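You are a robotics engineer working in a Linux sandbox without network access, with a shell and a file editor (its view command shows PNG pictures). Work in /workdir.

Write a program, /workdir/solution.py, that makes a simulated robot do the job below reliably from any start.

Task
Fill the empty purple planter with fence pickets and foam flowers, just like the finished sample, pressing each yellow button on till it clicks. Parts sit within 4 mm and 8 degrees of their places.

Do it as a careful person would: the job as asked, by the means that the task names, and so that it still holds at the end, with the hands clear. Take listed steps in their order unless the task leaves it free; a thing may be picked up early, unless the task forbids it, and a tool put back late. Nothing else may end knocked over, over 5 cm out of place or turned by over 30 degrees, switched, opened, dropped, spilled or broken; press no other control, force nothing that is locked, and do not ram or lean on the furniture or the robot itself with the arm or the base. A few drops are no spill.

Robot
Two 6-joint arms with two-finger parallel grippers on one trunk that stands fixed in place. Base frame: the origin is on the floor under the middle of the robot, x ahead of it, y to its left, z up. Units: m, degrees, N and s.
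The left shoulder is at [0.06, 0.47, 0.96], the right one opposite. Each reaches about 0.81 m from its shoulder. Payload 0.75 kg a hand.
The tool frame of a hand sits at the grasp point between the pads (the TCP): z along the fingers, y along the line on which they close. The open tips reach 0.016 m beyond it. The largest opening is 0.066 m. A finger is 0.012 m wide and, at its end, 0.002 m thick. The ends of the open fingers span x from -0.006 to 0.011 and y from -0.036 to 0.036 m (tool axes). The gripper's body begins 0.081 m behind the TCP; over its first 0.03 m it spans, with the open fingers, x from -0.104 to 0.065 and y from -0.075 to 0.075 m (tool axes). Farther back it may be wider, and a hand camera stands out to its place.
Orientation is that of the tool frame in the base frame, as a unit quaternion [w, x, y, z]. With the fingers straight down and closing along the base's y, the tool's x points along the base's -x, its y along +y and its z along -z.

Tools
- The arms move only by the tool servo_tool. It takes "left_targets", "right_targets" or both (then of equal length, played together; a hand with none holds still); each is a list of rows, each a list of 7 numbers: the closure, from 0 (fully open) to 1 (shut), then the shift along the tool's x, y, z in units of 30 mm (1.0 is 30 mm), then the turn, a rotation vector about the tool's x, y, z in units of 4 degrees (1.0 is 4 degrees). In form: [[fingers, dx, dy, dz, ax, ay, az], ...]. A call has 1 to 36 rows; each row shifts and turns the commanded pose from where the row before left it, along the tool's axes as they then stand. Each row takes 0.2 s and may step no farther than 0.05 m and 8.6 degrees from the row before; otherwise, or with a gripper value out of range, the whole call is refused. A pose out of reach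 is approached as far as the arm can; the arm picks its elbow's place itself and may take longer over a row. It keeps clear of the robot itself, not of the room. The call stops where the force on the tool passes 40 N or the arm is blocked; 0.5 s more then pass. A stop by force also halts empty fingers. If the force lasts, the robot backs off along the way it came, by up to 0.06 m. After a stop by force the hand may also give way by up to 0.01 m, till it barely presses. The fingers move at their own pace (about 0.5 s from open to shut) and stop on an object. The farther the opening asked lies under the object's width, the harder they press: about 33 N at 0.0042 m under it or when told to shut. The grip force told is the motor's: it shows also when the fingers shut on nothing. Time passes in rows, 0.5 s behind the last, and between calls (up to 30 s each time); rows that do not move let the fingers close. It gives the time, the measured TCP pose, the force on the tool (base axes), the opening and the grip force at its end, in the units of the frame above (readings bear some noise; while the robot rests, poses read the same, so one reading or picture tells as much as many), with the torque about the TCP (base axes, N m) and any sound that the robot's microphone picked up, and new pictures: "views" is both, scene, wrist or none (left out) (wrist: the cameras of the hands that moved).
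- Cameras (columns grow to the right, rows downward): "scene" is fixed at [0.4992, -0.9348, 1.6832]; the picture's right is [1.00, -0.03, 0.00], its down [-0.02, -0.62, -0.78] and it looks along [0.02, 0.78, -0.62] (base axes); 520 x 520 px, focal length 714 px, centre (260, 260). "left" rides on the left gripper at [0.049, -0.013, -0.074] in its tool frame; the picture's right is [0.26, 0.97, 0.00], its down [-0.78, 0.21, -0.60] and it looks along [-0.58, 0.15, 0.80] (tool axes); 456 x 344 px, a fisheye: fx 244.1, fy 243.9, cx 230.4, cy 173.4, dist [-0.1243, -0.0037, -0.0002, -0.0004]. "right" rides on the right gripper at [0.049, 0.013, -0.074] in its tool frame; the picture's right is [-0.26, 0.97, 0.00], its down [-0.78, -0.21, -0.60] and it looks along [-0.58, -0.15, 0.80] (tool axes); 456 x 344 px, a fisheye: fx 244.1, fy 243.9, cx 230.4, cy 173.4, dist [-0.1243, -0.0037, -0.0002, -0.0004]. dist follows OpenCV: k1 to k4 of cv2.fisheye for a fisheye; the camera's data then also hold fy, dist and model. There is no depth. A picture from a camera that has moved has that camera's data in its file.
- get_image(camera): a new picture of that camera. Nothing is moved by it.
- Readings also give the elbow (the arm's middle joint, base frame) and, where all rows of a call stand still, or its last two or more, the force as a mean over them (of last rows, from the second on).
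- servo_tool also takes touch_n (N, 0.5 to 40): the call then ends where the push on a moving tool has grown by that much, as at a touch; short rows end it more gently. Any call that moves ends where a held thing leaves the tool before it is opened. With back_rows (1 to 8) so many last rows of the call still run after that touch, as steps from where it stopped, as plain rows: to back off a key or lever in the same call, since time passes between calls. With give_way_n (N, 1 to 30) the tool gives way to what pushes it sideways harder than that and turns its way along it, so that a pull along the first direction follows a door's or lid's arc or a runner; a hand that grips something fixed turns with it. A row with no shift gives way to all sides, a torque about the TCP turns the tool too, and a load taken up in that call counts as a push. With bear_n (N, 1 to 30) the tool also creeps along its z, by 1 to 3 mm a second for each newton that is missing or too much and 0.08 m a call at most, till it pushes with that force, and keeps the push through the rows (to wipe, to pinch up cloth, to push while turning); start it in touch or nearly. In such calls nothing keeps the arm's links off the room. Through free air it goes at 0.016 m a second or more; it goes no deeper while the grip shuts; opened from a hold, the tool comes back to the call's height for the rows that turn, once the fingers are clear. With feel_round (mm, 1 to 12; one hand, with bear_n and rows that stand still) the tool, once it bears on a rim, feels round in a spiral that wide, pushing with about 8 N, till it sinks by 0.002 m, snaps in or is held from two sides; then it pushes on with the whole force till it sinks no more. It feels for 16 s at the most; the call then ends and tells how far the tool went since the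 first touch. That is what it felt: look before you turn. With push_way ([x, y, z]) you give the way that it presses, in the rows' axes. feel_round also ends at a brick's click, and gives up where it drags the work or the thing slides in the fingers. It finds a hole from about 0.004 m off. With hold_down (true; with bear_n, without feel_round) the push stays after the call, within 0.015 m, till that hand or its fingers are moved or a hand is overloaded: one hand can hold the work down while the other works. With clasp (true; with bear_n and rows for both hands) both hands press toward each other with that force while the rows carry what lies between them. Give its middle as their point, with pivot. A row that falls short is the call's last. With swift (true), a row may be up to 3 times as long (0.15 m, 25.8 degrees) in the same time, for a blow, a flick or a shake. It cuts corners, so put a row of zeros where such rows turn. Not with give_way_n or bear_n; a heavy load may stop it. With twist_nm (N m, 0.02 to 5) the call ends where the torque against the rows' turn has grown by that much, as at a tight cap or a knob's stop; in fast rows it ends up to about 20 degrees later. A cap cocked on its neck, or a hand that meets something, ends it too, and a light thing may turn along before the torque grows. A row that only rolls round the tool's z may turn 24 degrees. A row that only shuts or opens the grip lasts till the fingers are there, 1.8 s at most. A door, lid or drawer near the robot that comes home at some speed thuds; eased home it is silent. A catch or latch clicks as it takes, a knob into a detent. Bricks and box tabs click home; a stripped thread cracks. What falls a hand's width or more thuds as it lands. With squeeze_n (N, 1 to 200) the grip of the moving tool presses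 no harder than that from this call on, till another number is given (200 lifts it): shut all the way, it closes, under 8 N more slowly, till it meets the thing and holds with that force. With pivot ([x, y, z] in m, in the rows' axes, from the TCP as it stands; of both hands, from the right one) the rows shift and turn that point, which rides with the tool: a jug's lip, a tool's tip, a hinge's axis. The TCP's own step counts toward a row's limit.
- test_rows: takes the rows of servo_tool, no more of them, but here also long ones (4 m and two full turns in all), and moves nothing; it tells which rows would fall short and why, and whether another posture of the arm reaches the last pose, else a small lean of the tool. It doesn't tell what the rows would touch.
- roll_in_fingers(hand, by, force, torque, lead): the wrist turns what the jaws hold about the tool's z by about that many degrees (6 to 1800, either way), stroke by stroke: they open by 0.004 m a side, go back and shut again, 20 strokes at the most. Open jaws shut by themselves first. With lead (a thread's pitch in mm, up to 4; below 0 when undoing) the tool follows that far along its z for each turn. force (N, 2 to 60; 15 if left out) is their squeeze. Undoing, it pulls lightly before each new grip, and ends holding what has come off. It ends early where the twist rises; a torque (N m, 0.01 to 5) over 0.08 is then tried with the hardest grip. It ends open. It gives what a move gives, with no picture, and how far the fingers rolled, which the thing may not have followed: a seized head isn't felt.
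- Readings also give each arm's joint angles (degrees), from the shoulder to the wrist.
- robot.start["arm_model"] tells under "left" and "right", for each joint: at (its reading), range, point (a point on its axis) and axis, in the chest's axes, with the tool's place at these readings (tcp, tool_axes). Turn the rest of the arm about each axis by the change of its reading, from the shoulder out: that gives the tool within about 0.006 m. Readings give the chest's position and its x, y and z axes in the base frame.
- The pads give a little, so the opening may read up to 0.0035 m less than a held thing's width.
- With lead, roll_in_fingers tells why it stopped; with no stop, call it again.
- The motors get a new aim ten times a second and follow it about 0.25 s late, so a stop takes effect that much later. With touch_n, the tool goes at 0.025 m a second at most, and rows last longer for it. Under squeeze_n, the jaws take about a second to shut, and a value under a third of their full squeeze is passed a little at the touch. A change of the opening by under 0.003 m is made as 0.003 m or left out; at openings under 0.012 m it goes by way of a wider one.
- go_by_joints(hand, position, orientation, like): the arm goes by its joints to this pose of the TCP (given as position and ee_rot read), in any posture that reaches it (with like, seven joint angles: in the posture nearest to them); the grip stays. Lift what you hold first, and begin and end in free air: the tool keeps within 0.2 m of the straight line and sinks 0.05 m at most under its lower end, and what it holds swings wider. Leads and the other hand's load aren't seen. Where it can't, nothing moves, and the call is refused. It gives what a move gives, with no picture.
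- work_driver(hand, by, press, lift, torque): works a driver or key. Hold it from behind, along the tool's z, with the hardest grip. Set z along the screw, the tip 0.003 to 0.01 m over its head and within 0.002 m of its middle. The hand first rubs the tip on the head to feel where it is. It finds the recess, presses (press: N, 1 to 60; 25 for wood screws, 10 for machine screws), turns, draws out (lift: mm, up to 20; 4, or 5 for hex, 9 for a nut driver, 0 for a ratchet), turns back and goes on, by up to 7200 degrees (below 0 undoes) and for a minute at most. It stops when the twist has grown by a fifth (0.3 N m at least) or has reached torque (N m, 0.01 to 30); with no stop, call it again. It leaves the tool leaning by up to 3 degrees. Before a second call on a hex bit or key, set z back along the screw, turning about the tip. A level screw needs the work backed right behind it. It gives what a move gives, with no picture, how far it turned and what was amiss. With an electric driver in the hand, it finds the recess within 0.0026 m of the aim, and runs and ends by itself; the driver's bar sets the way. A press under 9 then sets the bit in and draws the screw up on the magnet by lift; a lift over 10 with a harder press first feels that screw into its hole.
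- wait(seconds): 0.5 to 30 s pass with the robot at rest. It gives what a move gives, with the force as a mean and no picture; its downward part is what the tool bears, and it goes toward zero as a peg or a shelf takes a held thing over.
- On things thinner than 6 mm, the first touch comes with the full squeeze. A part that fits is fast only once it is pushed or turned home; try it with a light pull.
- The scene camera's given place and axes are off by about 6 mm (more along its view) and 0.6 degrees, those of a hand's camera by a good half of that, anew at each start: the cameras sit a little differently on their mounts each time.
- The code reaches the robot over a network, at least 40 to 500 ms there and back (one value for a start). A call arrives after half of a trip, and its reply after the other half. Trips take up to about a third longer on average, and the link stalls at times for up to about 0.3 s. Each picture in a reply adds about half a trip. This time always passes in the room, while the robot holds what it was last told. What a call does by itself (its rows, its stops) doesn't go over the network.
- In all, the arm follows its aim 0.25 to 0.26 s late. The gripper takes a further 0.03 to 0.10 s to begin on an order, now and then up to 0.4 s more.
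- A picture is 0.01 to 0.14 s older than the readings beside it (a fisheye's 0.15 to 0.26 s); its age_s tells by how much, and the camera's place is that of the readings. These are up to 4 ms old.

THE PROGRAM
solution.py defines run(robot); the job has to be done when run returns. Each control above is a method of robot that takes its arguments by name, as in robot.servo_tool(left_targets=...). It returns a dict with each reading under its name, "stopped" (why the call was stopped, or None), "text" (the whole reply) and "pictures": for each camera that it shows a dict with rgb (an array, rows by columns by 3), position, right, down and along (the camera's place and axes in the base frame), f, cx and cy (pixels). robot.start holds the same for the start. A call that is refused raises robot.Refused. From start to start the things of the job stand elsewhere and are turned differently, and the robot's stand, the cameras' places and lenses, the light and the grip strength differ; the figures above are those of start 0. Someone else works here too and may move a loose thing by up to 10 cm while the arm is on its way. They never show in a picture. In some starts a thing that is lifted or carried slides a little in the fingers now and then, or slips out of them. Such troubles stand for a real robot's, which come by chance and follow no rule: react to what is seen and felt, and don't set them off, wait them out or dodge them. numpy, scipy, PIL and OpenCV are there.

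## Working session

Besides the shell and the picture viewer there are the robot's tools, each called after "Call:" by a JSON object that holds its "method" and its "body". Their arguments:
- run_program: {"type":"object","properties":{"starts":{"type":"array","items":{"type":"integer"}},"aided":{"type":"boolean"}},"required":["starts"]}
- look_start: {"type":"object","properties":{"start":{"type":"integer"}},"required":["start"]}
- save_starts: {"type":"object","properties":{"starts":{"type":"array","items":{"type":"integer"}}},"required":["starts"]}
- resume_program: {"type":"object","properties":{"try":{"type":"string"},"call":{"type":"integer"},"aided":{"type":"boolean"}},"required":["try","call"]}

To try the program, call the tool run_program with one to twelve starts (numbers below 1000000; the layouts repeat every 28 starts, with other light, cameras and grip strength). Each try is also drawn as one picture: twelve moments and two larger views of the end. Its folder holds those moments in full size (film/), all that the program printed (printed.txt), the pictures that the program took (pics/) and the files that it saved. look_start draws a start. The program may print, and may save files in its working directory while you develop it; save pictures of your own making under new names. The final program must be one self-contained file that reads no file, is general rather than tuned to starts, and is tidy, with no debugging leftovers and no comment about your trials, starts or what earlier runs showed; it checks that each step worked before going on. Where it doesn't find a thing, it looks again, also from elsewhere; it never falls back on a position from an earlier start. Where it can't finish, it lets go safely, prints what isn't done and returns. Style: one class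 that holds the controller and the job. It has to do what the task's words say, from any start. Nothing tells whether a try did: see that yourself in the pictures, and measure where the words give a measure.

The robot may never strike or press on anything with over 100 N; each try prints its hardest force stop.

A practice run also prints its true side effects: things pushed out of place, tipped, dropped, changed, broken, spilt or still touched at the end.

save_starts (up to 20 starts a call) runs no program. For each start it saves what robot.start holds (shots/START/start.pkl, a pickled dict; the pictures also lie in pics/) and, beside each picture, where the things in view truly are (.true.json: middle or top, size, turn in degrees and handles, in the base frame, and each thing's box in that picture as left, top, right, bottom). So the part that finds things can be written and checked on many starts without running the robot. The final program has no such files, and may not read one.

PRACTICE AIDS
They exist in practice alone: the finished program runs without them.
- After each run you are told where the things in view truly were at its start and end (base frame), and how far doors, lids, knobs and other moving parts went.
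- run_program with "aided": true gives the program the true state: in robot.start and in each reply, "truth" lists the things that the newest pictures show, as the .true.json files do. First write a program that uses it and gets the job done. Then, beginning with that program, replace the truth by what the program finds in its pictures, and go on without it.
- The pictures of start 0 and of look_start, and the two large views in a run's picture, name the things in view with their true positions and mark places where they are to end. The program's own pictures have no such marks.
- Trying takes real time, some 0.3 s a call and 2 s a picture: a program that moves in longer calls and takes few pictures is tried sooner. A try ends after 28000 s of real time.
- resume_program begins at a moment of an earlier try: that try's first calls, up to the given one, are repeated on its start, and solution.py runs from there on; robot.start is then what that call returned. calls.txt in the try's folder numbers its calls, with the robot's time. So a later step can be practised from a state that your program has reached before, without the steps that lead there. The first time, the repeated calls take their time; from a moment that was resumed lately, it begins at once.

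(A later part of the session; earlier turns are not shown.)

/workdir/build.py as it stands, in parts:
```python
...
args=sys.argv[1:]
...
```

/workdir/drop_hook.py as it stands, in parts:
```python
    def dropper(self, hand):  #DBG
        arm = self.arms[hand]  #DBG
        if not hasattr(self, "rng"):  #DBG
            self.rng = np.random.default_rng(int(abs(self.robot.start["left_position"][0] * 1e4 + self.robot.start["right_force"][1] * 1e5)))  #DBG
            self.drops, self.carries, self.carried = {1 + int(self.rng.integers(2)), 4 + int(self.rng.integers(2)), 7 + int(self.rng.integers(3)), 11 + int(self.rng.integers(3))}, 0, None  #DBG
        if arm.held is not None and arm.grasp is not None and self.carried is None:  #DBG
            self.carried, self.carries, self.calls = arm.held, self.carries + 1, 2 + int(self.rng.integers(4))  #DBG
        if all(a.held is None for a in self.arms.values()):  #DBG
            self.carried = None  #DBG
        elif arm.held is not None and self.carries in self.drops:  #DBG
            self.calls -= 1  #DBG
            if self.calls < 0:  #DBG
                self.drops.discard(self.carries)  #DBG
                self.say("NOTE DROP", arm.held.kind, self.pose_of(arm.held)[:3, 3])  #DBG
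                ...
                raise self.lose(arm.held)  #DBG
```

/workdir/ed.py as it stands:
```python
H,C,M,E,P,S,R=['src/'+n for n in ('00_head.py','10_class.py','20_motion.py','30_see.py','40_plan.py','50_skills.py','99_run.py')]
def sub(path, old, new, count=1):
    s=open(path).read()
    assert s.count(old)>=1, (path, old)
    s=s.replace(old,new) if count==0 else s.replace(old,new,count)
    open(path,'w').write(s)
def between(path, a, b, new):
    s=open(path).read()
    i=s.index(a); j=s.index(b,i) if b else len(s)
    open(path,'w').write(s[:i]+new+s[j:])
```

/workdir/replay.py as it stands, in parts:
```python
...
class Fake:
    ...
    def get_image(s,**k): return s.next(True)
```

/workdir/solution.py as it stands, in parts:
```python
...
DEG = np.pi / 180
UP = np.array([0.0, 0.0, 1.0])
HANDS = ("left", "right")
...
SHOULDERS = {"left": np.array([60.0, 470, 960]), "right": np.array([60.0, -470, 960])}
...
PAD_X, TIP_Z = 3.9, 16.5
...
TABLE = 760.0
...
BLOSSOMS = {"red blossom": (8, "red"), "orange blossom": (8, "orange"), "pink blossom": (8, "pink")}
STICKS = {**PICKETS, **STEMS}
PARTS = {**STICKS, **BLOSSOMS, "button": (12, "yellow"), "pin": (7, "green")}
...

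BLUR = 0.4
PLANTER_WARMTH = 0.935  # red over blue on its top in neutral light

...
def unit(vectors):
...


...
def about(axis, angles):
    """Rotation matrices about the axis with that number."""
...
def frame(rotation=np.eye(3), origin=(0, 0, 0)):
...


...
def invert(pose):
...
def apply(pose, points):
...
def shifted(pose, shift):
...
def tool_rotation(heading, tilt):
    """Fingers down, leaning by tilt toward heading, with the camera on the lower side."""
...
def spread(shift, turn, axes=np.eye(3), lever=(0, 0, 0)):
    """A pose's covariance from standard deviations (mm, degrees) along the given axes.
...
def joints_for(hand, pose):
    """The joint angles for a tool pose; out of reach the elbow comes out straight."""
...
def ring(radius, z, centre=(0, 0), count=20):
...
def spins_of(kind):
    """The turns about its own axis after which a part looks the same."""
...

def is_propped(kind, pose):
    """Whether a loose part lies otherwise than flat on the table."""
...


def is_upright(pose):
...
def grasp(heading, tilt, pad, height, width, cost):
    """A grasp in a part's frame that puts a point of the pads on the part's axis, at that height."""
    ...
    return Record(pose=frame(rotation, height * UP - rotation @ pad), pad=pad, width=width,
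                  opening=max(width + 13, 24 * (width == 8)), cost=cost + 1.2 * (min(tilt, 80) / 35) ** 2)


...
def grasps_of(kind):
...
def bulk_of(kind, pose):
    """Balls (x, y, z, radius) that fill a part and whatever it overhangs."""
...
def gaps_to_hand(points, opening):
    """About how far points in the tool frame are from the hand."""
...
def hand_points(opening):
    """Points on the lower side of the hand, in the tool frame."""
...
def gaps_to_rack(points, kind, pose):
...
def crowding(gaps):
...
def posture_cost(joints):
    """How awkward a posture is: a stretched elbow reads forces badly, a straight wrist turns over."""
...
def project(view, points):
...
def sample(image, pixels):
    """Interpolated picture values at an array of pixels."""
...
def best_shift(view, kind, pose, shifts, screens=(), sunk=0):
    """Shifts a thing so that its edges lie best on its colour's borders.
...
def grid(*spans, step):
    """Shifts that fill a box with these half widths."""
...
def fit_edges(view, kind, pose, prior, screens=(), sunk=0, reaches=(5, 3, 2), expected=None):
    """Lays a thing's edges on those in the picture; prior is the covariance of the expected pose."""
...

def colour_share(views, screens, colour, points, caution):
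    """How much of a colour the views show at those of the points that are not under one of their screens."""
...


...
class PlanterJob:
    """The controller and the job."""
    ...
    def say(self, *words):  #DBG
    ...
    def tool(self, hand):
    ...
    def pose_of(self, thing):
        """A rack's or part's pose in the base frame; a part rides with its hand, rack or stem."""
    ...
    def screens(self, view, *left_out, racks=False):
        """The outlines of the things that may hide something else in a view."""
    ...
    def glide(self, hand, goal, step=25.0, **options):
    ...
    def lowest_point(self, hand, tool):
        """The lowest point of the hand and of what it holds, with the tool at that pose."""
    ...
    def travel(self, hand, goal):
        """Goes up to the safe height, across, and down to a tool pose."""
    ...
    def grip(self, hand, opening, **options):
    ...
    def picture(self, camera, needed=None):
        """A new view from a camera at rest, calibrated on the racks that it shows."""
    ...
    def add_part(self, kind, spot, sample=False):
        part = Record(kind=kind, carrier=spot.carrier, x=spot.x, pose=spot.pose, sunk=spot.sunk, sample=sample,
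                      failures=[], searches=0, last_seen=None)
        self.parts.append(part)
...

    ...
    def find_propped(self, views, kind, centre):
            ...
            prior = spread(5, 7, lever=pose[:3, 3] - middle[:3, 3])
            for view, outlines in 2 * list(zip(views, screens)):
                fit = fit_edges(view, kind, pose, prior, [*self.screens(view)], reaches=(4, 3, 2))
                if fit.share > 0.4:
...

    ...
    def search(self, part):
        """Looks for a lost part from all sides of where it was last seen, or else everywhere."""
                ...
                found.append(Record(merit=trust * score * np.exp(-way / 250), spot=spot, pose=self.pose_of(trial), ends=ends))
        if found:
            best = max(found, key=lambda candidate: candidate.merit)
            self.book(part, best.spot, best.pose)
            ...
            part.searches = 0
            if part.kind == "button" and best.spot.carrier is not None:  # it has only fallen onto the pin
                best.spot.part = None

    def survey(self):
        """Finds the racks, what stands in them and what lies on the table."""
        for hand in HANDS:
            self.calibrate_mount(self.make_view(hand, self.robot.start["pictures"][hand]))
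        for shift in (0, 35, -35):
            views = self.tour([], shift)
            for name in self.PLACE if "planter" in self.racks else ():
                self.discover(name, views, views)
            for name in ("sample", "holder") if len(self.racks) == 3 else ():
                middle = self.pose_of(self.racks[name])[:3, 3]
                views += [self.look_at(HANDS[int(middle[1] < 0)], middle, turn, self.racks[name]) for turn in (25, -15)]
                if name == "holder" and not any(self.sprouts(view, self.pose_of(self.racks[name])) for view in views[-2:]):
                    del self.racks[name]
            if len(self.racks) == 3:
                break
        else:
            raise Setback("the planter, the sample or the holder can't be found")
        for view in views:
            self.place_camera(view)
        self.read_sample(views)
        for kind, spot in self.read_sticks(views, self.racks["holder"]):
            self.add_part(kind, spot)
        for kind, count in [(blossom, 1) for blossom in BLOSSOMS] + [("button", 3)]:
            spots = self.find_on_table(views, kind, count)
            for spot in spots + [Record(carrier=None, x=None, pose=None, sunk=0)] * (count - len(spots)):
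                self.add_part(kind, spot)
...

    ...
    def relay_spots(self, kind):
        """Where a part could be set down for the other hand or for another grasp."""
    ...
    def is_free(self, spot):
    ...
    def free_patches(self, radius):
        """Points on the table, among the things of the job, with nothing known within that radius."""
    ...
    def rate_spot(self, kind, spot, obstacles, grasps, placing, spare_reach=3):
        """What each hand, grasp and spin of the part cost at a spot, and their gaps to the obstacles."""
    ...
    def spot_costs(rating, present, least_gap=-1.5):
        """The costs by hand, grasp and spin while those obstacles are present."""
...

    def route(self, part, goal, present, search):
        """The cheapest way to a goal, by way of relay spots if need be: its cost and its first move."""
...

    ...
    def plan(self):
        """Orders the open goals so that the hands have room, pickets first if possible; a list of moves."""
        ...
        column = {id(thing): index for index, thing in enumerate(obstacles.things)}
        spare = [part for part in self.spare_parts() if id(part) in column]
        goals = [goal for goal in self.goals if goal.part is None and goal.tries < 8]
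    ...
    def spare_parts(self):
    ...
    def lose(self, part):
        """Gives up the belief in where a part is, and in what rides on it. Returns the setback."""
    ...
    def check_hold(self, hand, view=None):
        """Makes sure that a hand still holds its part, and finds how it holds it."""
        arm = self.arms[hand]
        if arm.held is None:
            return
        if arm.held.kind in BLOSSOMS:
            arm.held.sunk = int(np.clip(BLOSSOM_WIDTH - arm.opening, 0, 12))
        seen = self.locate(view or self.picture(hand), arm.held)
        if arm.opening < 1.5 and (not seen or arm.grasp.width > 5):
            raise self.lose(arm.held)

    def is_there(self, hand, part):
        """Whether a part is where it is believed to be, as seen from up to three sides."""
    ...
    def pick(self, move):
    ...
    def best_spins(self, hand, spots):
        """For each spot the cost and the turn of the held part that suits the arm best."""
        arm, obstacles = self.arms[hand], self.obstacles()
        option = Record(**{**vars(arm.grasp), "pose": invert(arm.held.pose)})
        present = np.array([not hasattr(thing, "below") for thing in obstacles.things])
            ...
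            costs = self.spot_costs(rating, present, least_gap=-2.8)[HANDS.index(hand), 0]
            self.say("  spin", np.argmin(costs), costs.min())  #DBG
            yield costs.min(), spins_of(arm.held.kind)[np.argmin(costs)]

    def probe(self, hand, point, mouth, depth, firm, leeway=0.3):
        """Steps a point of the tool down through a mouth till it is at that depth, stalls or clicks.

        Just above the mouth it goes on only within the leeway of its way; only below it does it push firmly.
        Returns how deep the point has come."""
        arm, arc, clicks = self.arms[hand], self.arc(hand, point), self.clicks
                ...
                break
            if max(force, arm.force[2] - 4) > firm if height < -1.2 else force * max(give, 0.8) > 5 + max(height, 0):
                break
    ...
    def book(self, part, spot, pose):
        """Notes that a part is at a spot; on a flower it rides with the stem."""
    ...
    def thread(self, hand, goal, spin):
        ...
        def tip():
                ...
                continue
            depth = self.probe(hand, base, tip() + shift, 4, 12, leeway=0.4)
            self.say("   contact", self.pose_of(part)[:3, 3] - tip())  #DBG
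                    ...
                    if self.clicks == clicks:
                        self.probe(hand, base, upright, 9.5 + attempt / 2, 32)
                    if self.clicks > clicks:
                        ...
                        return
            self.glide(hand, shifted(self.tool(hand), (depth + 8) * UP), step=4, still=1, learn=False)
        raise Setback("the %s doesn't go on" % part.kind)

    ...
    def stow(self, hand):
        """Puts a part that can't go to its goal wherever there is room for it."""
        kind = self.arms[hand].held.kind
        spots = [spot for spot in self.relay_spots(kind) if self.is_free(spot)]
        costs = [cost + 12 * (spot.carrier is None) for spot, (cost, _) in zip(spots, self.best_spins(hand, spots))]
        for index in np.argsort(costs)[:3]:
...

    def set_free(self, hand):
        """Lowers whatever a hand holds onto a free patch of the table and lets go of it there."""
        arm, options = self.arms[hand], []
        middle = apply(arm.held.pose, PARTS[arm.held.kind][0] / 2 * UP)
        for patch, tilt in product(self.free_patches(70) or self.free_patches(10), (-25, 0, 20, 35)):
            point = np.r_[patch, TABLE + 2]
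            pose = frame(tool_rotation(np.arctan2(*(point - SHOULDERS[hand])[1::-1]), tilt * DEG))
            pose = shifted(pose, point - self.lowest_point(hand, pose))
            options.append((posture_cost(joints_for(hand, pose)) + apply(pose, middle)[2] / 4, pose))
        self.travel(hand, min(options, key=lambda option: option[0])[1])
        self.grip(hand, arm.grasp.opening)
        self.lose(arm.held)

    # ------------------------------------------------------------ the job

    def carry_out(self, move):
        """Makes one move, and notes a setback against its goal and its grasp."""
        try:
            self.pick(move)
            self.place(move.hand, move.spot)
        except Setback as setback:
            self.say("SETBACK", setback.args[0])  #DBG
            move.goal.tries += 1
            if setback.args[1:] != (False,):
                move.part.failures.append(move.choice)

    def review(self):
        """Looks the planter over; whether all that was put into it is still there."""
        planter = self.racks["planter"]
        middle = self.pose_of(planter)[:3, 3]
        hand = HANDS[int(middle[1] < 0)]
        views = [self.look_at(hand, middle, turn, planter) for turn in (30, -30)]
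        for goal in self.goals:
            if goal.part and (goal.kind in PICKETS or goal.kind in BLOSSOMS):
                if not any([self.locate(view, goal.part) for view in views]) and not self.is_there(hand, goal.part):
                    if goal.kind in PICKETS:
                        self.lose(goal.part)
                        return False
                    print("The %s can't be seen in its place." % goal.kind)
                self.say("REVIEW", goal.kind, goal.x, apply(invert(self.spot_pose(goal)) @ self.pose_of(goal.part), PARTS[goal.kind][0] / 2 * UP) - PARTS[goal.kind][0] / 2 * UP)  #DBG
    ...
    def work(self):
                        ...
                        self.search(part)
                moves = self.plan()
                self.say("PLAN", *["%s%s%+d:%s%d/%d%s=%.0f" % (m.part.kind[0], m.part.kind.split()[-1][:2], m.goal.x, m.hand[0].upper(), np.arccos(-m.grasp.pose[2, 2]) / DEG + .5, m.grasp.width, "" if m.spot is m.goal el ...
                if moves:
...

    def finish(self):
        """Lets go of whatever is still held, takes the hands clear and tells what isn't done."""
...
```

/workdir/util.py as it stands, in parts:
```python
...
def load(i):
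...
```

```bash
cd /workdir && cat drop_hook.py; cat build.py; cat > /tmp/e.py <<'E'
from ed import *
sub(H,'cost=cost + 1.2 * (min(tilt, 80) / 35) ** 2)','cost=cost + 1.2 * (min(abs(tilt), 80) / 35) ** 2)')
sub(H,'''def is_propped(kind, pose):''','''def button_poses(point):
    """The poses in which a button may rest on a point: upright, on its back and on its side."""
    rotations = [np.eye(3), about(1, np.pi), *(about(2, yaw * DEG) @ about(1, np.pi / 2) for yaw in range(0, 360, 15))]
    return [frame(rotation, point + (6 if abs(rotation[2, 2]) > 0.5 else 8.5) * UP - 6 * rotation[:, 2]) for rotation in rotations]


def is_propped(kind, pose):''')
sub(H,'''def colour_share(views''','''def button_match(view, pose, screens):
    """How well a view bears out a button at about that pose, by its outline and its hole; also the fitted pose."""
    start = best_shift(view, "button", pose, grid(12, 12, 0, step=1.5), screens).pose
    fit = fit_edges(view, "button", start, spread((3, 3, 1.5), 3, lever=-6 * pose[:3, 2]), screens, reaches=(3, 2, 2))
    hole, rim = (sample(view.rgb, project(view, apply(fit.pose, ring(radius, 0)))).mean() for radius in (1, 4.5))
    faces = unit(pose[:3, 3] - view.pose[:3, 3]) @ pose[:3, 2] > 0.4
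    return fit.share + faces * np.clip(0.85 - hole / (rim + 1), -0.15, 0.15), fit.pose


def colour_share(views''')
# search
sub(E,'''            if part.kind == "button" and best.spot.carrier is not None:  # it has only fallen onto the pin
                best.spot.part = None
''','''            if part.kind == "button" and best.spot.carrier is not None:  # it has only fallen onto the pin
                best.spot.part = None
            elif part.kind == "button":
                self.read_attitude(part)

    def read_attitude(self, part):
        """Finds from close by whether a button that was let go stands, or lies on its side or back."""
        point = apply(self.pose_of(part), 6 * UP)
        point[2] = max([TABLE] + [self.pose_of(rack)[2, 3] for rack in self.racks.values()
                                  if gaps_to_rack(point[None] - 12 * UP, rack.kind, self.pose_of(rack)) < 0])
        poses, grasps, matches = button_poses(point), grasps_of("button"), []
        part.pose = poses[0]
        costs = self.grasp_costs("button", part, grasps)
        hand = HANDS[np.argmin(costs.min((1, 2)))]
        costs = costs[HANDS.index(hand)]
        self.grip(hand, grasps[0].opening)
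        while len(matches) < 3 and np.isfinite(costs.min()):
            option, turn = np.unravel_index(np.argmin(costs), costs.shape)
            self.travel(hand, shifted(poses[0] @ spins_of("button")[turn] @ grasps[option].pose, 30 * UP))
            view = self.picture(hand)
            matches.append([button_match(view, pose, self.screens(view, part)) for pose in poses])
            self.log[-1]["attitude"] = point  #DBG
            costs[:, np.arange(turn - 3, turn + 4) % costs.shape[1]] = np.inf
        if matches:
            best = np.argmax([sum(score for score, _ in column) for column in zip(*matches)])
            part.pose = shifted(poses[best], (matches[-1][best][1] - poses[best])[:3, 3] * (1, 1, 0))
            self.say("NOTE attitude", best, np.array([sum(score for score, _ in column) for column in zip(*matches)])[[0, 1, best]])  #DBG
''')
sub(P,'''    def route(self, part''','''    def grasp_costs(self, kind, spot, grasps, least_gap=-1.5, spare_reach=3):
        """The costs by hand, grasp and spin at a spot, as things stand."""
        obstacles = self.obstacles()
        present = np.array([not hasattr(thing, "below") for thing in obstacles.things])
        return self.spot_costs(self.rate_spot(kind, spot, obstacles, grasps, False, spare_reach), present, least_gap)

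    def route(self, part''')
between(S,'        arm, obstacles = self.arms[hand], self.obstacles()\n        option','            self.say("  spin"',
'''        arm = self.arms[hand]
        option = Record(**{**vars(arm.grasp), "pose": invert(arm.held.pose)})
        for spot in spots:
            costs = self.grasp_costs(arm.held.kind, spot, [option], least_gap=-2.8, spare_reach=-4)[HANDS.index(hand), 0]
''')
sub(S,'''        if arm.opening < 1.5 and (not seen or arm.grasp.width > 5):
            raise self.lose(arm.held)
''','''        if arm.opening < 1.5 and (not seen or arm.grasp.width > 5):
            raise self.lose(arm.held)
        return seen
''')
sub(S,'"""Makes sure that a hand still holds its part, and finds how it holds it."""','"""Makes sure that a hand still holds its part, and finds how it holds it. Returns how well it is seen."""')
sub(S,'''        if arm.held is None:
            return
        if arm.held.kind in BLOSSOMS''','''        if arm.held is None:
            return None
        if arm.held.kind in BLOSSOMS''')
sub(S,'def probe(self, hand, point, mouth, depth, firm, leeway=0.3):','def probe(self, hand, point, mouth, depth, firm, leeway=0.3, gentle=5):')
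sub(S,'''        Just above the mouth it goes on only within the leeway of its way; only below it does it push firmly.
''','''        Just above the mouth it goes on only within the leeway of its way and pushes gently; below it firmly.
''')
sub(S,'force * max(give, 0.8) > 5 + max(height, 0)','force * max(give, 0.8) > gentle + max(height, 0)')
sub(S,'depth = self.probe(hand, base, tip() + shift, 4, 12, leeway=0.4)','depth = self.probe(hand, base, tip() + shift, 4, 10, leeway=0.4, gentle=2.5 + attempt / 3)')
sub(S,'self.probe(hand, base, upright, 9.5 + attempt / 2, 32)','self.probe(hand, base, upright, 10.5 + attempt / 2, 14 + 2.5 * attempt)')
sub(S,'''            self.glide(hand, shifted(self.tool(hand), (depth + 8) * UP), step=4, still=1, learn=False)
''','''            self.glide(hand, shifted(self.tool(hand), (depth + 14) * UP), step=4, still=1, learn=False)
            if (self.check_hold(hand) or 0) < 3.5 and part.kind == "button":  # it has turned between the pads
                break
''')
sub(S,'''        kind = self.arms[hand].held.kind
        spots = [spot for spot in self.relay_spots(kind) if self.is_free(spot)]
''','''        kind = self.arms[hand].held.kind
        spots = [spot for spot in self.relay_spots(kind) if self.is_free(spot) and kind != "button"]
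''')
between(S,'    def set_free(self, hand):',None,'''    def set_free(self, hand):
        """Lowers whatever a hand holds onto a free patch of the table and lets go of it there."""
        arm, options = self.arms[hand], []
        middle = apply(arm.held.pose, PARTS[arm.held.kind][0] / 2 * UP)
        balls = np.vstack([bulk_of(part.kind, self.pose_of(part)) for part in self.parts
                           if part.pose is not None and part is not arm.held])
        for patch, turn, tilt in product(self.free_patches(45) or self.free_patches(10), (0, -45, 45), (-34, -20, 0, 20, 35, 48)):
            point = np.r_[patch, TABLE + 2]
            pose = frame(tool_rotation(np.arctan2(*(point - SHOULDERS[hand])[1::-1]) + turn * DEG, tilt * DEG))
            pose = shifted(pose, point - self.lowest_point(hand, pose))
            points = apply(pose, hand_points(arm.grasp.opening))
            gap = min(np.min(gaps_to_hand(apply(invert(pose), balls[:, :3]), arm.grasp.opening) - balls[:, 3]), points[:, 0].min() - 170,
                      *(gaps_to_rack(points, rack.kind, self.pose_of(rack)).min() for rack in self.racks.values()))
            slant = 0 if arm.held.kind in STICKS else np.arccos(np.clip((pose @ arm.held.pose)[2, 2], -1, 1)) / DEG
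            options.append((posture_cost(joints_for(hand, pose)) + crowding(gap - 8) + apply(pose, middle)[2] / 4 + slant / 3, pose))
        pose = min(options, key=lambda option: option[0])[1]
        self.say("NOTE set free", pose[:3, 3], np.arccos(-pose[2, 2]) / DEG, np.arccos((pose @ arm.held.pose)[2, 2]) / DEG)  #DBG
        self.travel(hand, shifted(pose, 10 * UP))
        self.picture(hand)
        self.glide(hand, pose, step=4, still=1)
        self.grip(hand, arm.grasp.opening)
        self.lose(arm.held)

    def tip_up(self, part):
        """Turns a fallen button toward upright: the hand takes it leaning one way and sets it down leaning the other."""
        slant = np.arccos(np.clip(part.pose[2, 2], -1, 1)) / DEG
        tilts = [slant + lean for lean in (-34, -25, -12, 0, 15)] + [lean - slant for lean in (46, 36, 25)]
        grasps = [grasp(0, tilt, (PAD_X, 14), 5, 17, abs(tilt - 7) / 3) for tilt in tilts]
        costs = self.grasp_costs(part.kind, part, grasps)
        side, option, turn = np.unravel_index(np.argmin(costs), costs.shape)
        part.tips += 1
        self.say("NOTE tip up", slant, HANDS[side], tilts[option], costs.min())  #DBG
        if np.isfinite(costs.min()):
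            try:
                self.pick(Record(part=part, hand=HANDS[side], grasp=grasps[option], spin=spins_of(part.kind)[turn]))
                self.set_free(HANDS[side])
            except Setback as setback:
                self.say("SETBACK", setback.args[0])  #DBG
''')
sub(E,'failures=[], searches=0, last_seen=None)','failures=[], searches=0, tips=0, last_seen=None)')
sub(R,'''                moves = self.plan()
''','''                fallen = [part for part in self.spare_parts() if part.kind == "button" and part.pose is not None
                          and not is_upright(part.pose) and part.tips < 8]
                if fallen:
                    self.tip_up(fallen[0])
                    continue
                moves = self.plan()
''')
sub(P,'spare = [part for part in self.spare_parts() if id(part) in column]','spare = [part for part in self.spare_parts() if id(part) in column and (part.kind != "button" or is_upright(part.pose))]')
E
PYTHONPATH=.:$PYTHONPATH python3 /tmp/e.py
cat > button_hook.py <<'E'


def run(robot):
    job = PlanterJob(robot)
    rng = np.random.default_rng(int(robot.start["left_position"][0] * 1e4))
    def truth():
        got = robot.get_image(camera="scene").get("truth") or []
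        job.say("TRUTH", *[(np.round(np.array(t["centre"]) * 1000, 1), t.get("yaw"), t.get("tilt")) for t in got if "button" in t["name"]])
    try:
        job.survey()
        for cycle in range(5):
            part = [p for p in job.spare_parts() if p.kind == "button" and p.pose is not None and is_upright(p.pose)][0]
            grasps = grasps_of("button")
            costs = job.grasp_costs("button", part, grasps)
            side, option, turn = np.unravel_index(np.argmin(costs), costs.shape)
            hand = HANDS[side]
            job.say("CYCLE", cycle)
            try:
                job.pick(Record(part=part, hand=hand, grasp=grasps[option], spin=spins_of("button")[turn]))
                point = np.r_[job.free_patches(45)[rng.integers(2)], TABLE + rng.uniform(90, 150)]
                pose = frame(tool_rotation(np.arctan2(*(point - SHOULDERS[hand])[1::-1]) + rng.uniform(-.8, .8), rng.uniform(55, 75) * DEG), point)
                job.travel(hand, pose)
                job.grip(hand, 40)
                job.lose(part)
                for _ in range(6):
                    while part.pose is None and part.searches < 4:
                        job.search(part)
                    job.say("BELIEF", None if part.pose is None else apply(part.pose, 6 * UP), None if part.pose is None else part.pose[:3, 2])
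                    if part.pose is None or is_upright(part.pose):
                        break
                    job.tip_up(part)
            except Setback as trouble:
                job.say("SETBACK", trouble.args[0])
    except Exception:
        traceback.print_exc()
    job.finish()
    pickle.dump(job.log, open("log.pkl", "wb"))
    pickle.dump(dict(robot.start), open("start.pkl", "wb"))
E
python3 build.py && cat button_hook.py >> solution.py && python3 -c "import solution"
```

```text
    def dropper(self, hand):  #DBG
        arm = self.arms[hand]  #DBG
        if not hasattr(self, "rng"):  #DBG
            self.rng = np.random.default_rng(int(abs(self.robot.start["left_position"][0] * 1e4 + self.robot.start["right_force"][1] * 1e5)))  #DBG
            self.drops, self.carries, self.carried = {1 + int(self.rng.integers(2)), 4 + int(self.rng.integers(2)), 7 + int(self.rng.integers(3)), 11 + int(self.rng.integers(3))}, 0, None  #DBG
        if arm.held is not None and arm.grasp is not None and self.carried is None:  #DBG
            self.carried, self.carries, self.calls = arm.held, self.carries + 1, 2 + int(self.rng.integers(4))  #DBG
        if all(a.held is None for a in self.arms.values()):  #DBG
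            self.carried = None  #DBG
        elif arm.held is not None and self.carries in self.drops:  #DBG
            self.calls -= 1  #DBG
            if self.calls < 0:  #DBG
                self.drops.discard(self.carries)  #DBG
                self.say("NOTE DROP", arm.held.kind, self.pose_of(arm.held)[:3, 3])  #DBG
                self.robot.servo_tool(**{hand + "_targets": [[max(arm.closure * 0, 1 - (arm.opening + 9) / 66)] + [0] * 6] * 3 + [[1] + [0] * 6] * 4}, views="none")  #DBG
                self.absorb_readings(self.robot.wait(seconds=1))  #DBG
                raise self.lose(arm.held)  #DBG
import sys,glob,re
args=sys.argv[1:]
final='final' in args;extra=[a for a in args if a.endswith('.py')]
files=sorted(glob.glob('/workdir/src/[0-9]*.py'))
if extra: files=[f for f in files if not f.endswith('99_run.py')]
s=''.join(open(f).read() for f in files+extra)
if final: s=''.join(l for l in s.splitlines(True) if '#DBG' not in l)
open('/workdir/solution.py','w').write(s);compile(s,'solution.py','exec');print(len(s.splitlines()),'lines')
2252 lines
```

Call:
{"method": "run_program", "body": {"starts": [239,240], "aided": true}}

```text
start 239: the program ran to its end; ended at 638 s after 297 calls; force stops 0; side effects: none; picture: runs/034_start239/film.png
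truly, at the start (base frame, m): doll planter middle [0.51, 0.032, 0.778], turned -74.0 degrees; short fence picket middle [0.501, -0.226, 0.816], turned -85.0 degrees; tall fence picket middle [0.504, -0.271, 0.828], turned -85.0 degrees; tall fence picket middle [0.493, -0.136, 0.828], turned -85.0 degrees; short fence picket middle [0.497, -0.181, 0.816], turned -85.0 degrees; medium flower stem middle [0.46, -0.207, 0.81], turned -85.0 degrees; foam blossom middle [0.346, 0.023, 0.764], turned -3.0 degrees; tall flower stem middle [0.465, -0.262, 0.823], turned -85.0 degrees; foam blossom middle [0.4, 0.153, 0.764], turned 29.0 degrees; short flower stem middle [0.456, -0.152, 0.799], turned -85.0 degrees; foam blossom middle [0.327, 0.134, 0.764], turned -16.0 degrees; flower button middle [0.594, -0.28, 0.766], turned 23.0 degrees; flower button middle [0.484, 0.179, 0.766], turned -10.0 degrees; flower button middle [0.325, -0.227, 0.766], turned -137.0 degrees; stick holder middle [0.482, -0.205, 0.771], turned -85.0 degrees; glue gun trigger middle [0.644, -0.113, 0.775], slid to -0.0 (shut 0.0, open 0.01)
truly, at the end (base frame, m): doll planter middle [0.51, 0.032, 0.778], turned -74.0 degrees; short fence picket middle [0.501, -0.226, 0.816], turned -85.0 degrees; tall fence picket middle [0.504, -0.271, 0.828], turned -85.0 degrees; tall fence picket middle [0.493, -0.136, 0.828], turned -85.0 degrees; short fence picket middle [0.497, -0.181, 0.816], turned -85.0 degrees; medium flower stem middle [0.46, -0.207, 0.81], turned -85.0 degrees; foam blossom middle [0.346, 0.023, 0.764], turned -3.0 degrees; tall flower stem middle [0.465, -0.262, 0.823], turned -85.0 degrees; foam blossom middle [0.4, 0.153, 0.764], turned 29.0 degrees; short flower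 stem middle [0.456, -0.152, 0.799], turned -85.0 degrees; foam blossom middle [0.327, 0.134, 0.764], turned -16.0 degrees; flower button middle [0.464, -0.1, 0.768], turned 155.0 degrees; flower button middle [0.484, 0.179, 0.766], turned -10.0 degrees; flower button middle [0.416, -0.049, 0.766], turned 88.0 degrees; sample planter middle [0.46, 0.319, 0.829], turned -66.0 degrees
truly, parts that move: glue gun trigger slides from 0 (shut) to 10 (open) mm: -0 at the start, -0 to -0 on the way, -0 at the end; punch lever turns from 0 (shut) to 20 (open) degrees: -0 at the start, -0 to -0 on the way, -0 at the end; right desk drawer slides from 0 (shut) to 320 (open) mm: 0 at the start, 0 to 0 on the way, 0 at the end; punch ram slides from 0 (shut) to 22 (open) mm: 22 at the start, 22 to 22 on the way, 22 at the end; punch catch drawer slides from 0 (shut) to 62 (open) mm: 0 at the start, 0 to 0 on the way, 0 at the end
Not done: the short picket at -67 mm along the planter.
Not done: the tall picket at -22 mm along the planter.
Not done: the tall picket at +22 mm along the planter.
Not done: the short picket at +67 mm along the planter.
Not done: the medium stem at -55 mm along the planter.
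Not done: the pink blossom at -55 mm along the planter.
Not done: the button at -55 mm along the planter.
Not done: the tall stem at +0 mm along the planter.
Not done: the orange blossom at +0 mm along the planter.
Not done: the button at +0 mm along the planter.
Not done: the short stem at +55 mm along the planter.
Not done: the red blossom at +55 mm along the planter.
Not done: the button at +55 mm along the planter.

start 240: the program ran to its end; ended at 709 s after 301 calls; force stops 0; side effects: fb button on the floor; picture: runs/034_start240/film.png
truly, at the start (base frame, m): doll planter middle [0.449, 0.068, 0.778], turned -94.0 degrees; short fence picket middle [0.48, -0.167, 0.816], turned -89.0 degrees; tall fence picket middle [0.48, -0.212, 0.828], turned -89.0 degrees; tall fence picket middle [0.478, -0.077, 0.828], turned -89.0 degrees; short fence picket middle [0.48, -0.122, 0.816], turned -89.0 degrees; medium flower stem middle [0.441, -0.145, 0.81], turned -89.0 degrees; foam blossom middle [0.312, 0.06, 0.764], turned 180.0 degrees; tall flower stem middle [0.442, -0.2, 0.823], turned -89.0 degrees; foam blossom middle [0.308, 0.179, 0.764], turned -123.0 degrees; short flower stem middle [0.44, -0.09, 0.799], turned -89.0 degrees; foam blossom middle [0.469, 0.262, 0.764], turned -105.0 degrees; flower button middle [0.336, -0.135, 0.766], turned -57.0 degrees; flower button middle [0.361, 0.105, 0.766], turned 91.0 degrees; flower button middle [0.258, -0.03, 0.766], turned 4.0 degrees; stick holder middle [0.463, -0.144, 0.771], turned -89.0 degrees; sample planter middle [0.35, 0.354, 0.829], turned -85.0 degrees
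truly, at the end (base frame, m): doll planter middle [0.449, 0.068, 0.778], turned -94.0 degrees; short fence picket middle [0.48, -0.167, 0.816], turned -89.0 degrees; tall fence picket middle [0.48, -0.212, 0.828], turned -89.0 degrees; tall fence picket middle [0.478, -0.077, 0.828], turned -89.0 degrees; short fence picket middle [0.48, -0.122, 0.816], turned -89.0 degrees; medium flower stem middle [0.441, -0.145, 0.81], turned -89.0 degrees; foam blossom middle [0.312, 0.06, 0.764], turned 180.0 degrees; tall flower stem middle [0.442, -0.2, 0.823], turned -89.0 degrees; foam blossom middle [0.308, 0.179, 0.764], turned -123.0 degrees; short flower stem middle [0.44, -0.09, 0.799], turned -89.0 degrees; foam blossom middle [0.469, 0.262, 0.764], turned -105.0 degrees; flower button middle [0.275, -0.114, 0.768], turned -87.0 degrees; flower button middle [0.317, 0.006, 0.766], turned -174.0 degrees; sample planter middle [0.35, 0.354, 0.829], turned -85.0 degrees; foam strip middle [0.583, 0.52, 0.761], turned -95.0 degrees; foam strip middle [0.579, 0.465, 0.761], turned -91.0 degrees
truly, parts that move: glue gun trigger slides from 0 (shut) to 10 (open) mm: -0 at the start, -0 to -0 on the way, -0 at the end; punch lever turns from 0 (shut) to 20 (open) degrees: -0 at the start, -0 to -0 on the way, -0 at the end; right desk drawer slides from 0 (shut) to 320 (open) mm: 0 at the start, 0 to 0 on the way, 0 at the end; punch catch drawer slides from 0 (shut) to 62 (open) mm: 0 at the start, 0 to 0 on the way, 0 at the end
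Not done: the short picket at -67 mm along the planter.
Not done: the tall picket at -22 mm along the planter.
Not done: the tall picket at +22 mm along the planter.
Not done: the short picket at +67 mm along the planter.
Not done: the medium stem at -55 mm along the planter.
Not done: the pink blossom at -55 mm along the planter.
Not done: the button at -55 mm along the planter.
Not done: the tall stem at +0 mm along the planter.
Not done: the orange blossom at +0 mm along the planter.
Not done: the button at +0 mm along the planter.
Not done: the short stem at +55 mm along the planter.
Not done: the red blossom at +55 mm along the planter.
Not done: the button at +55 mm along the planter.
```

```bash
cd /workdir && for s in 239 240; do grep -E "CYCLE|BELIEF|NOTE|FOUND|SETBACK|opening|LOST" runs/034_start$s/dbg.txt | cut -c1-150; echo; done; cat runs/034_start239/printed.txt | head -20; cat > /tmp/q.py <<'E'
from dev import *
for s in (239,240):
  L=pickle.load(open('runs/034_start%d/log.pkl'%s,'rb'))
  for n,o in enumerate(L):
    if 'attitude' in o and 'view_pose' in o and L[n-1].get('view_pose') is None:
        T=[t for t in o['truth'] if 'button' in t['name'] and np.linalg.norm(np.array(t['centre'])*1000-o['attitude'])<25]
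        print(s,n,'%.0f'%o['t'],o['attitude'],[{k:v for k,v in t.items() if k in('centre','yaw','tilt')} for t in T])
E
PYTHONPATH=.:$PYTHONPATH python3 /tmp/q.py
```

```text
66 CYCLE 0
87   opening 15.8
96 LOST button
118 FOUND button [387.54 -52.61 765.69] 0.02 None 30.05
143 NOTE attitude 0 [ 0.   -0.35  0.  ]
143 BELIEF [387.54 -52.61 766.  ] [0. 0. 1.]
143 CYCLE 1
150 LOST button
150 SETBACK the button is not where it should be
150 CYCLE 2
170   opening 14.9
185 LOST button
206 FOUND button [335.47 -34.99 765.59] 0.04 None 40.0
231 NOTE attitude 0 [2.92 2.47 2.92]
231 BELIEF [336.68 -36.53 766.  ] [0. 0. 1.]
231 CYCLE 3
247   opening 15.6
259 LOST button
282 FOUND button [452.68 -36.93 765.81] 0.03 None 22.64
315 NOTE attitude 7 [1.59 0.82 2.79]
315 BELIEF [453.63 -38.32 768.5 ] [0.26 0.97 0.  ]
315 NOTE tip up 90.0 right 90.0 34.77
331   opening 15.4
333 NOTE set free [390.48 -60.92 782.93] 48.0 42.0
343 LOST button
362 FOUND button [392.24 -55.84 764.92] 98.83 None 24.46
387 NOTE attitude 0 [2.92 2.44 2.92]
387 BELIEF [391.76 -57.52 766.  ] [0. 0. 1.]
387 CYCLE 4
404   opening 15.8
415 LOST button
436 FOUND button [333.67 -57.65 765.9 ] 0.04 None 38.24
460 NOTE attitude 1 [2.52 3.28 3.28]
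460 BELIEF [337.41 -60.39 766.  ] [ 0.  0. -1.]
460 NOTE tip up 180.0 right 146.0 52.65
480   opening 16.0
481 NOTE set free [401.79  50.93 784.25] 48.0 98.0
492 LOST button
518 FOUND button [406.45  58.33 765.55] 0.09 None 41.34
546 NOTE attitude 9 [1.84 1.41 2.82]
546 BELIEF [403.98  58.07 768.5 ] [-0.26  0.97  0.  ]
546 NOTE tip up 90.0 left 56.0 21.09
562   opening 15.8
564 NOTE set free [395.26 -49.65 780.26] 48.0 8.0
576 LOST button
603 FOUND button [407.97 -48.68 765.55] 0.04 None 34.4
629 NOTE attitude 0 [3.   2.55 3.  ]
629 BELIEF [408.92 -51.23 766.  ] [0. 0. 1.]

70 CYCLE 0
88   opening 15.1
100 LOST button
158 FOUND button [367.04 101.73 765.94] 0.01 None 12.36
161 BELIEF [367.04 101.73 766.  ] [0. 0. 1.]
161 CYCLE 1
177   opening 15.8
191 LOST button
219 FOUND button [293.08  11.59 765.81] 0.01 None 35.36
252 NOTE attitude 0 [2.94 2.49 2.94]
252 BELIEF [293.11  11.02 766.  ] [0. 0. 1.]
252 CYCLE 2
271   opening 15.8
282 LOST button
310 FOUND button [324.44 -25.65 765.82] 0.05 None 43.97
336 NOTE attitude 0 [3.   2.55 3.  ]
336 BELIEF [325.16 -27.12 766.  ] [0. 0. 1.]
336 CYCLE 3
352   opening 15.8
364 LOST button
383 FOUND button [278.59 -42.48 786.1 ] 85.66 None 14.98
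413 NOTE attitude 0 [1.93 1.64 1.93]
413 BELIEF [266.52 -32.34 766.  ] [0. 0. 1.]
413 CYCLE 4
443   opening 15.8
455 LOST button
483 FOUND button [361.15 -53.77 765.76] 0.02 None 33.92
510 NOTE attitude 1 [2.6  3.14 3.14]
510 BELIEF [362.29 -55.04 766.  ] [ 0.  0. -1.]
510 NOTE tip up 180.0 right 146.0 52.68
531   opening 15.6
533 NOTE set free [322.37 -18.82 783.13] 48.0 98.0
544 LOST button
566 FOUND button [322.1  -15.02 765.64] 0.02 None 35.77
591 NOTE attitude 9 [1.78 1.57 2.36]
591 BELIEF [322.63 -15.57 768.5 ] [-0.26  0.97  0.  ]
591 NOTE tip up 90.0 left 56.0 21.67
622   opening 14.9
623 NOTE set free [322.64  -1.03 784.28] 35.0 21.0
639 LOST button
667 FOUND button [324.02   3.27 765.84] 0.02 None 43.34
700 NOTE attitude 0 [3.   2.55 3.  ]
700 BELIEF [323.96   2.55 766.  ] [0. 0. 1.]

Not done: the short picket at -67 mm along the planter.
Not done: the tall picket at -22 mm along the planter.
Not done: the tall picket at +22 mm along the planter.
Not done: the short picket at +67 mm along the planter.
Not done: the medium stem at -55 mm along the planter.
Not done: the pink blossom at -55 mm along the planter.
Not done: the button at -55 mm along the planter.
Not done: the tall stem at +0 mm along the planter.
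Not done: the orange blossom at +0 mm along the planter.
Not done: the button at +0 mm along the planter.
Not done: the short stem at +55 mm along the planter.
Not done: the red blossom at +55 mm along the planter.
Not done: the button at +55 mm along the planter.
239 59 128 [387.54 -52.61 760.  ] []
239 61 135 [387.54 -52.61 760.  ] []
239 63 143 [387.54 -52.61 760.  ] []
239 99 216 [335.47 -34.99 760.  ] [{'centre': [0.346, -0.034, 0.766], 'yaw': -107.0, 'tilt': 0}]
239 101 223 [335.47 -34.99 760.  ] [{'centre': [0.346, -0.034, 0.766], 'yaw': -107.0, 'tilt': 0}]
239 103 231 [335.47 -34.99 760.  ] [{'centre': [0.346, -0.034, 0.766], 'yaw': -107.0, 'tilt': 0}]
239 135 294 [452.68 -36.93 760.  ] [{'centre': [0.463, -0.035, 0.768], 'yaw': 169.0, 'tilt': 90}]
239 138 305 [452.68 -36.93 760.  ] [{'centre': [0.463, -0.035, 0.768], 'yaw': 169.0, 'tilt': 90}]
239 141 315 [452.68 -36.93 760.  ] [{'centre': [0.463, -0.035, 0.768], 'yaw': 169.0, 'tilt': 90}]
239 173 372 [392.24 -55.84 760.  ] [{'centre': [0.402, -0.056, 0.766], 'yaw': 98.0, 'tilt': 0}]
239 175 379 [392.24 -55.84 760.  ] [{'centre': [0.402, -0.056, 0.766], 'yaw': 98.0, 'tilt': 0}]
239 177 387 [392.24 -55.84 760.  ] [{'centre': [0.402, -0.056, 0.766], 'yaw': 98.0, 'tilt': 0}]
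239 208 445 [333.67 -57.65 760.  ] [{'centre': [0.346, -0.059, 0.766], 'yaw': -150.0, 'tilt': 180}]
239 210 452 [333.67 -57.65 760.  ] [{'centre': [0.346, -0.059, 0.766], 'yaw': -150.0, 'tilt': 180}]
239 212 460 [333.67 -57.65 760.  ] [{'centre': [0.346, -0.059, 0.766], 'yaw': -150.0, 'tilt': 180}]
239 250 529 [406.45  58.33 760.  ] [{'centre': [0.411, 0.062, 0.768], 'yaw': -165.0, 'tilt': 90}]
239 252 535 [406.45  58.33 760.  ] [{'centre': [0.411, 0.062, 0.768], 'yaw': -165.0, 'tilt': 90}]
239 255 546 [406.45  58.33 760.  ] [{'centre': [0.411, 0.062, 0.768], 'yaw': -165.0, 'tilt': 90}]
239 289 612 [407.97 -48.68 760.  ] [{'centre': [0.416, -0.049, 0.766], 'yaw': 88.0, 'tilt': 0}]
239 291 619 [407.97 -48.68 760.  ] [{'centre': [0.416, -0.049, 0.766], 'yaw': 88.0, 'tilt': 0}]
239 294 629 [407.97 -48.68 760.  ] [{'centre': [0.416, -0.049, 0.766], 'yaw': 88.0, 'tilt': 0}]
240 102 237 [293.08  11.59 760.  ] [{'centre': [0.287, 0.014, 0.766], 'yaw': 126.0, 'tilt': 0}]
240 104 244 [293.08  11.59 760.  ] [{'centre': [0.287, 0.014, 0.766], 'yaw': 126.0, 'tilt': 0}]
240 106 252 [293.08  11.59 760.  ] [{'centre': [0.287, 0.014, 0.766], 'yaw': 126.0, 'tilt': 0}]
240 137 321 [324.44 -25.65 760.  ] [{'centre': [0.318, -0.023, 0.766], 'yaw': 153.0, 'tilt': 0}]
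240 139 328 [324.44 -25.65 760.  ] [{'centre': [0.318, -0.023, 0.766], 'yaw': 153.0, 'tilt': 0}]
240 141 336 [324.44 -25.65 760.  ] [{'centre': [0.318, -0.023, 0.766], 'yaw': 153.0, 'tilt': 0}]
240 170 401 [278.59 -42.48 760.  ] [{'centre': [0.258, -0.03, 0.766], 'yaw': 4.0, 'tilt': 0}]
240 173 413 [278.59 -42.48 760.  ] [{'centre': [0.258, -0.03, 0.766], 'yaw': 4.0, 'tilt': 0}]
240 213 493 [361.15 -53.77 760.  ] [{'centre': [0.356, -0.052, 0.766], 'yaw': 34.0, 'tilt': 180}]
240 215 500 [361.15 -53.77 760.  ] [{'centre': [0.356, -0.052, 0.766], 'yaw': 34.0, 'tilt': 180}]
240 218 510 [361.15 -53.77 760.  ] [{'centre': [0.356, -0.052, 0.766], 'yaw': 34.0, 'tilt': 180}]
240 249 576 [322.1  -15.02 760.  ] [{'centre': [0.316, -0.012, 0.768], 'yaw': 18.0, 'tilt': 90}]
240 251 583 [322.1  -15.02 760.  ] [{'centre': [0.316, -0.012, 0.768], 'yaw': 18.0, 'tilt': 90}]
240 253 591 [322.1  -15.02 760.  ] [{'centre': [0.316, -0.012, 0.768], 'yaw': 18.0, 'tilt': 90}]
240 294 684 [324.02   3.27 760.  ] [{'centre': [0.317, 0.006, 0.766], 'yaw': -174.0, 'tilt': 0}]
240 296 691 [324.02   3.27 760.  ] [{'centre': [0.317, 0.006, 0.766], 'yaw': -174.0, 'tilt': 0}]
240 298 700 [324.02   3.27 760.  ] [{'centre': [0.317, 0.006, 0.766], 'yaw': -174.0, 'tilt': 0}]
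```

```bash
cd /workdir && cat > /tmp/e.py <<'E'
from ed import *
between(E,'        if found:\n            best = max(found','    def survey(self):','''        for best in sorted(found, key=lambda candidate: -candidate.merit)[:2]:
            self.book(part, best.spot, best.pose)
            self.say("FOUND", part.kind, best.ends.mean(0), np.arccos(best.pose[2, 2]) / DEG, best.spot.x, best.merit)  #DBG
            if part.kind == "button" and best.spot.carrier is not None:  # it has only fallen onto the pin
                best.spot.part = None
            elif part.kind == "button" and not self.read_attitude(part):
                self.ghosts.append((part.kind, best.ends.mean(0)[:2]))
                part.pose = None
                continue
            part.searches = 0
            return

    def read_attitude(self, part):
        """Finds from close by whether a button stands, or lies on its side or back. False if there is none."""
        point = apply(part.pose, 6 * UP)
        point[2] = max([TABLE] + [self.pose_of(rack)[2, 3] for rack in self.racks.values()
                                  if gaps_to_rack(point[None] - 12 * UP, rack.kind, self.pose_of(rack)) < 0])
        poses, grasps, matches = button_poses(point), grasps_of("button"), []
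        part.pose = poses[0]
        costs = self.grasp_costs("button", part, grasps)
        hand = HANDS[np.argmin(costs.min((1, 2)))]
        costs = costs[HANDS.index(hand)]
        self.grip(hand, grasps[0].opening)
        while len(matches) < 3 and np.isfinite(costs.min()):
            option, turn = np.unravel_index(np.argmin(costs), costs.shape)
            self.travel(hand, shifted(poses[0] @ spins_of("button")[turn] @ grasps[option].pose, 30 * UP))
            view = self.picture(hand)
            matches.append([button_match(view, pose, self.screens(view, part)) for pose in poses])
            costs[:, np.arange(turn - 3, turn + 4) % costs.shape[1]] = np.inf
        if not matches:
            return False
        scores = np.mean([[match.score for match in row] for row in matches], 0)
        best = np.argmax(scores)
        part.pose = shifted(poses[best], (matches[-1][best].pose - poses[best])[:3, 3] * (1, 1, 0))
        self.say("NOTE attitude", best, scores[[0, 1, best]])  #DBG
        others = [other for other in self.parts if other.kind == "button" and other is not part and other.pose is not None]
        return scores[best] > 0.55 and all(np.linalg.norm((self.pose_of(other) - part.pose)[:3, 3]) > 13 for other in others)

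''')
sub(H,'''    """How well a view bears out a button at about that pose, by its outline and its hole; also the fitted pose."""''','''    """Fits a button at about that pose and scores it by its outline and by whether its hole shows."""''')
sub(H,'''    return fit.share + faces * np.clip(0.85 - hole / (rim + 1), -0.15, 0.15), fit.pose''','''    return Record(pose=fit.pose, score=fit.share + faces * np.clip(0.85 - hole / (rim + 1), -0.15, 0.15))''')
sub(H,'''BLUR = 0.4
PLANTER_WARMTH''','''BLUR = 0.4  # by about so many pixels the edges of a thin part may all seem shifted outward or inward
PLANTER_WARMTH''')
sub(E,'for view, outlines in 2 * list(zip(views, screens)):\n                fit = fit_edges(view, kind, pose, prior, [*self.screens(view)],','for view in 2 * views:\n                fit = fit_edges(view, kind, pose, prior, self.screens(view),')
E
PYTHONPATH=.:$PYTHONPATH python3 /tmp/e.py && python3 build.py && python3 -c "import solution"
```

```text
2257 lines
```

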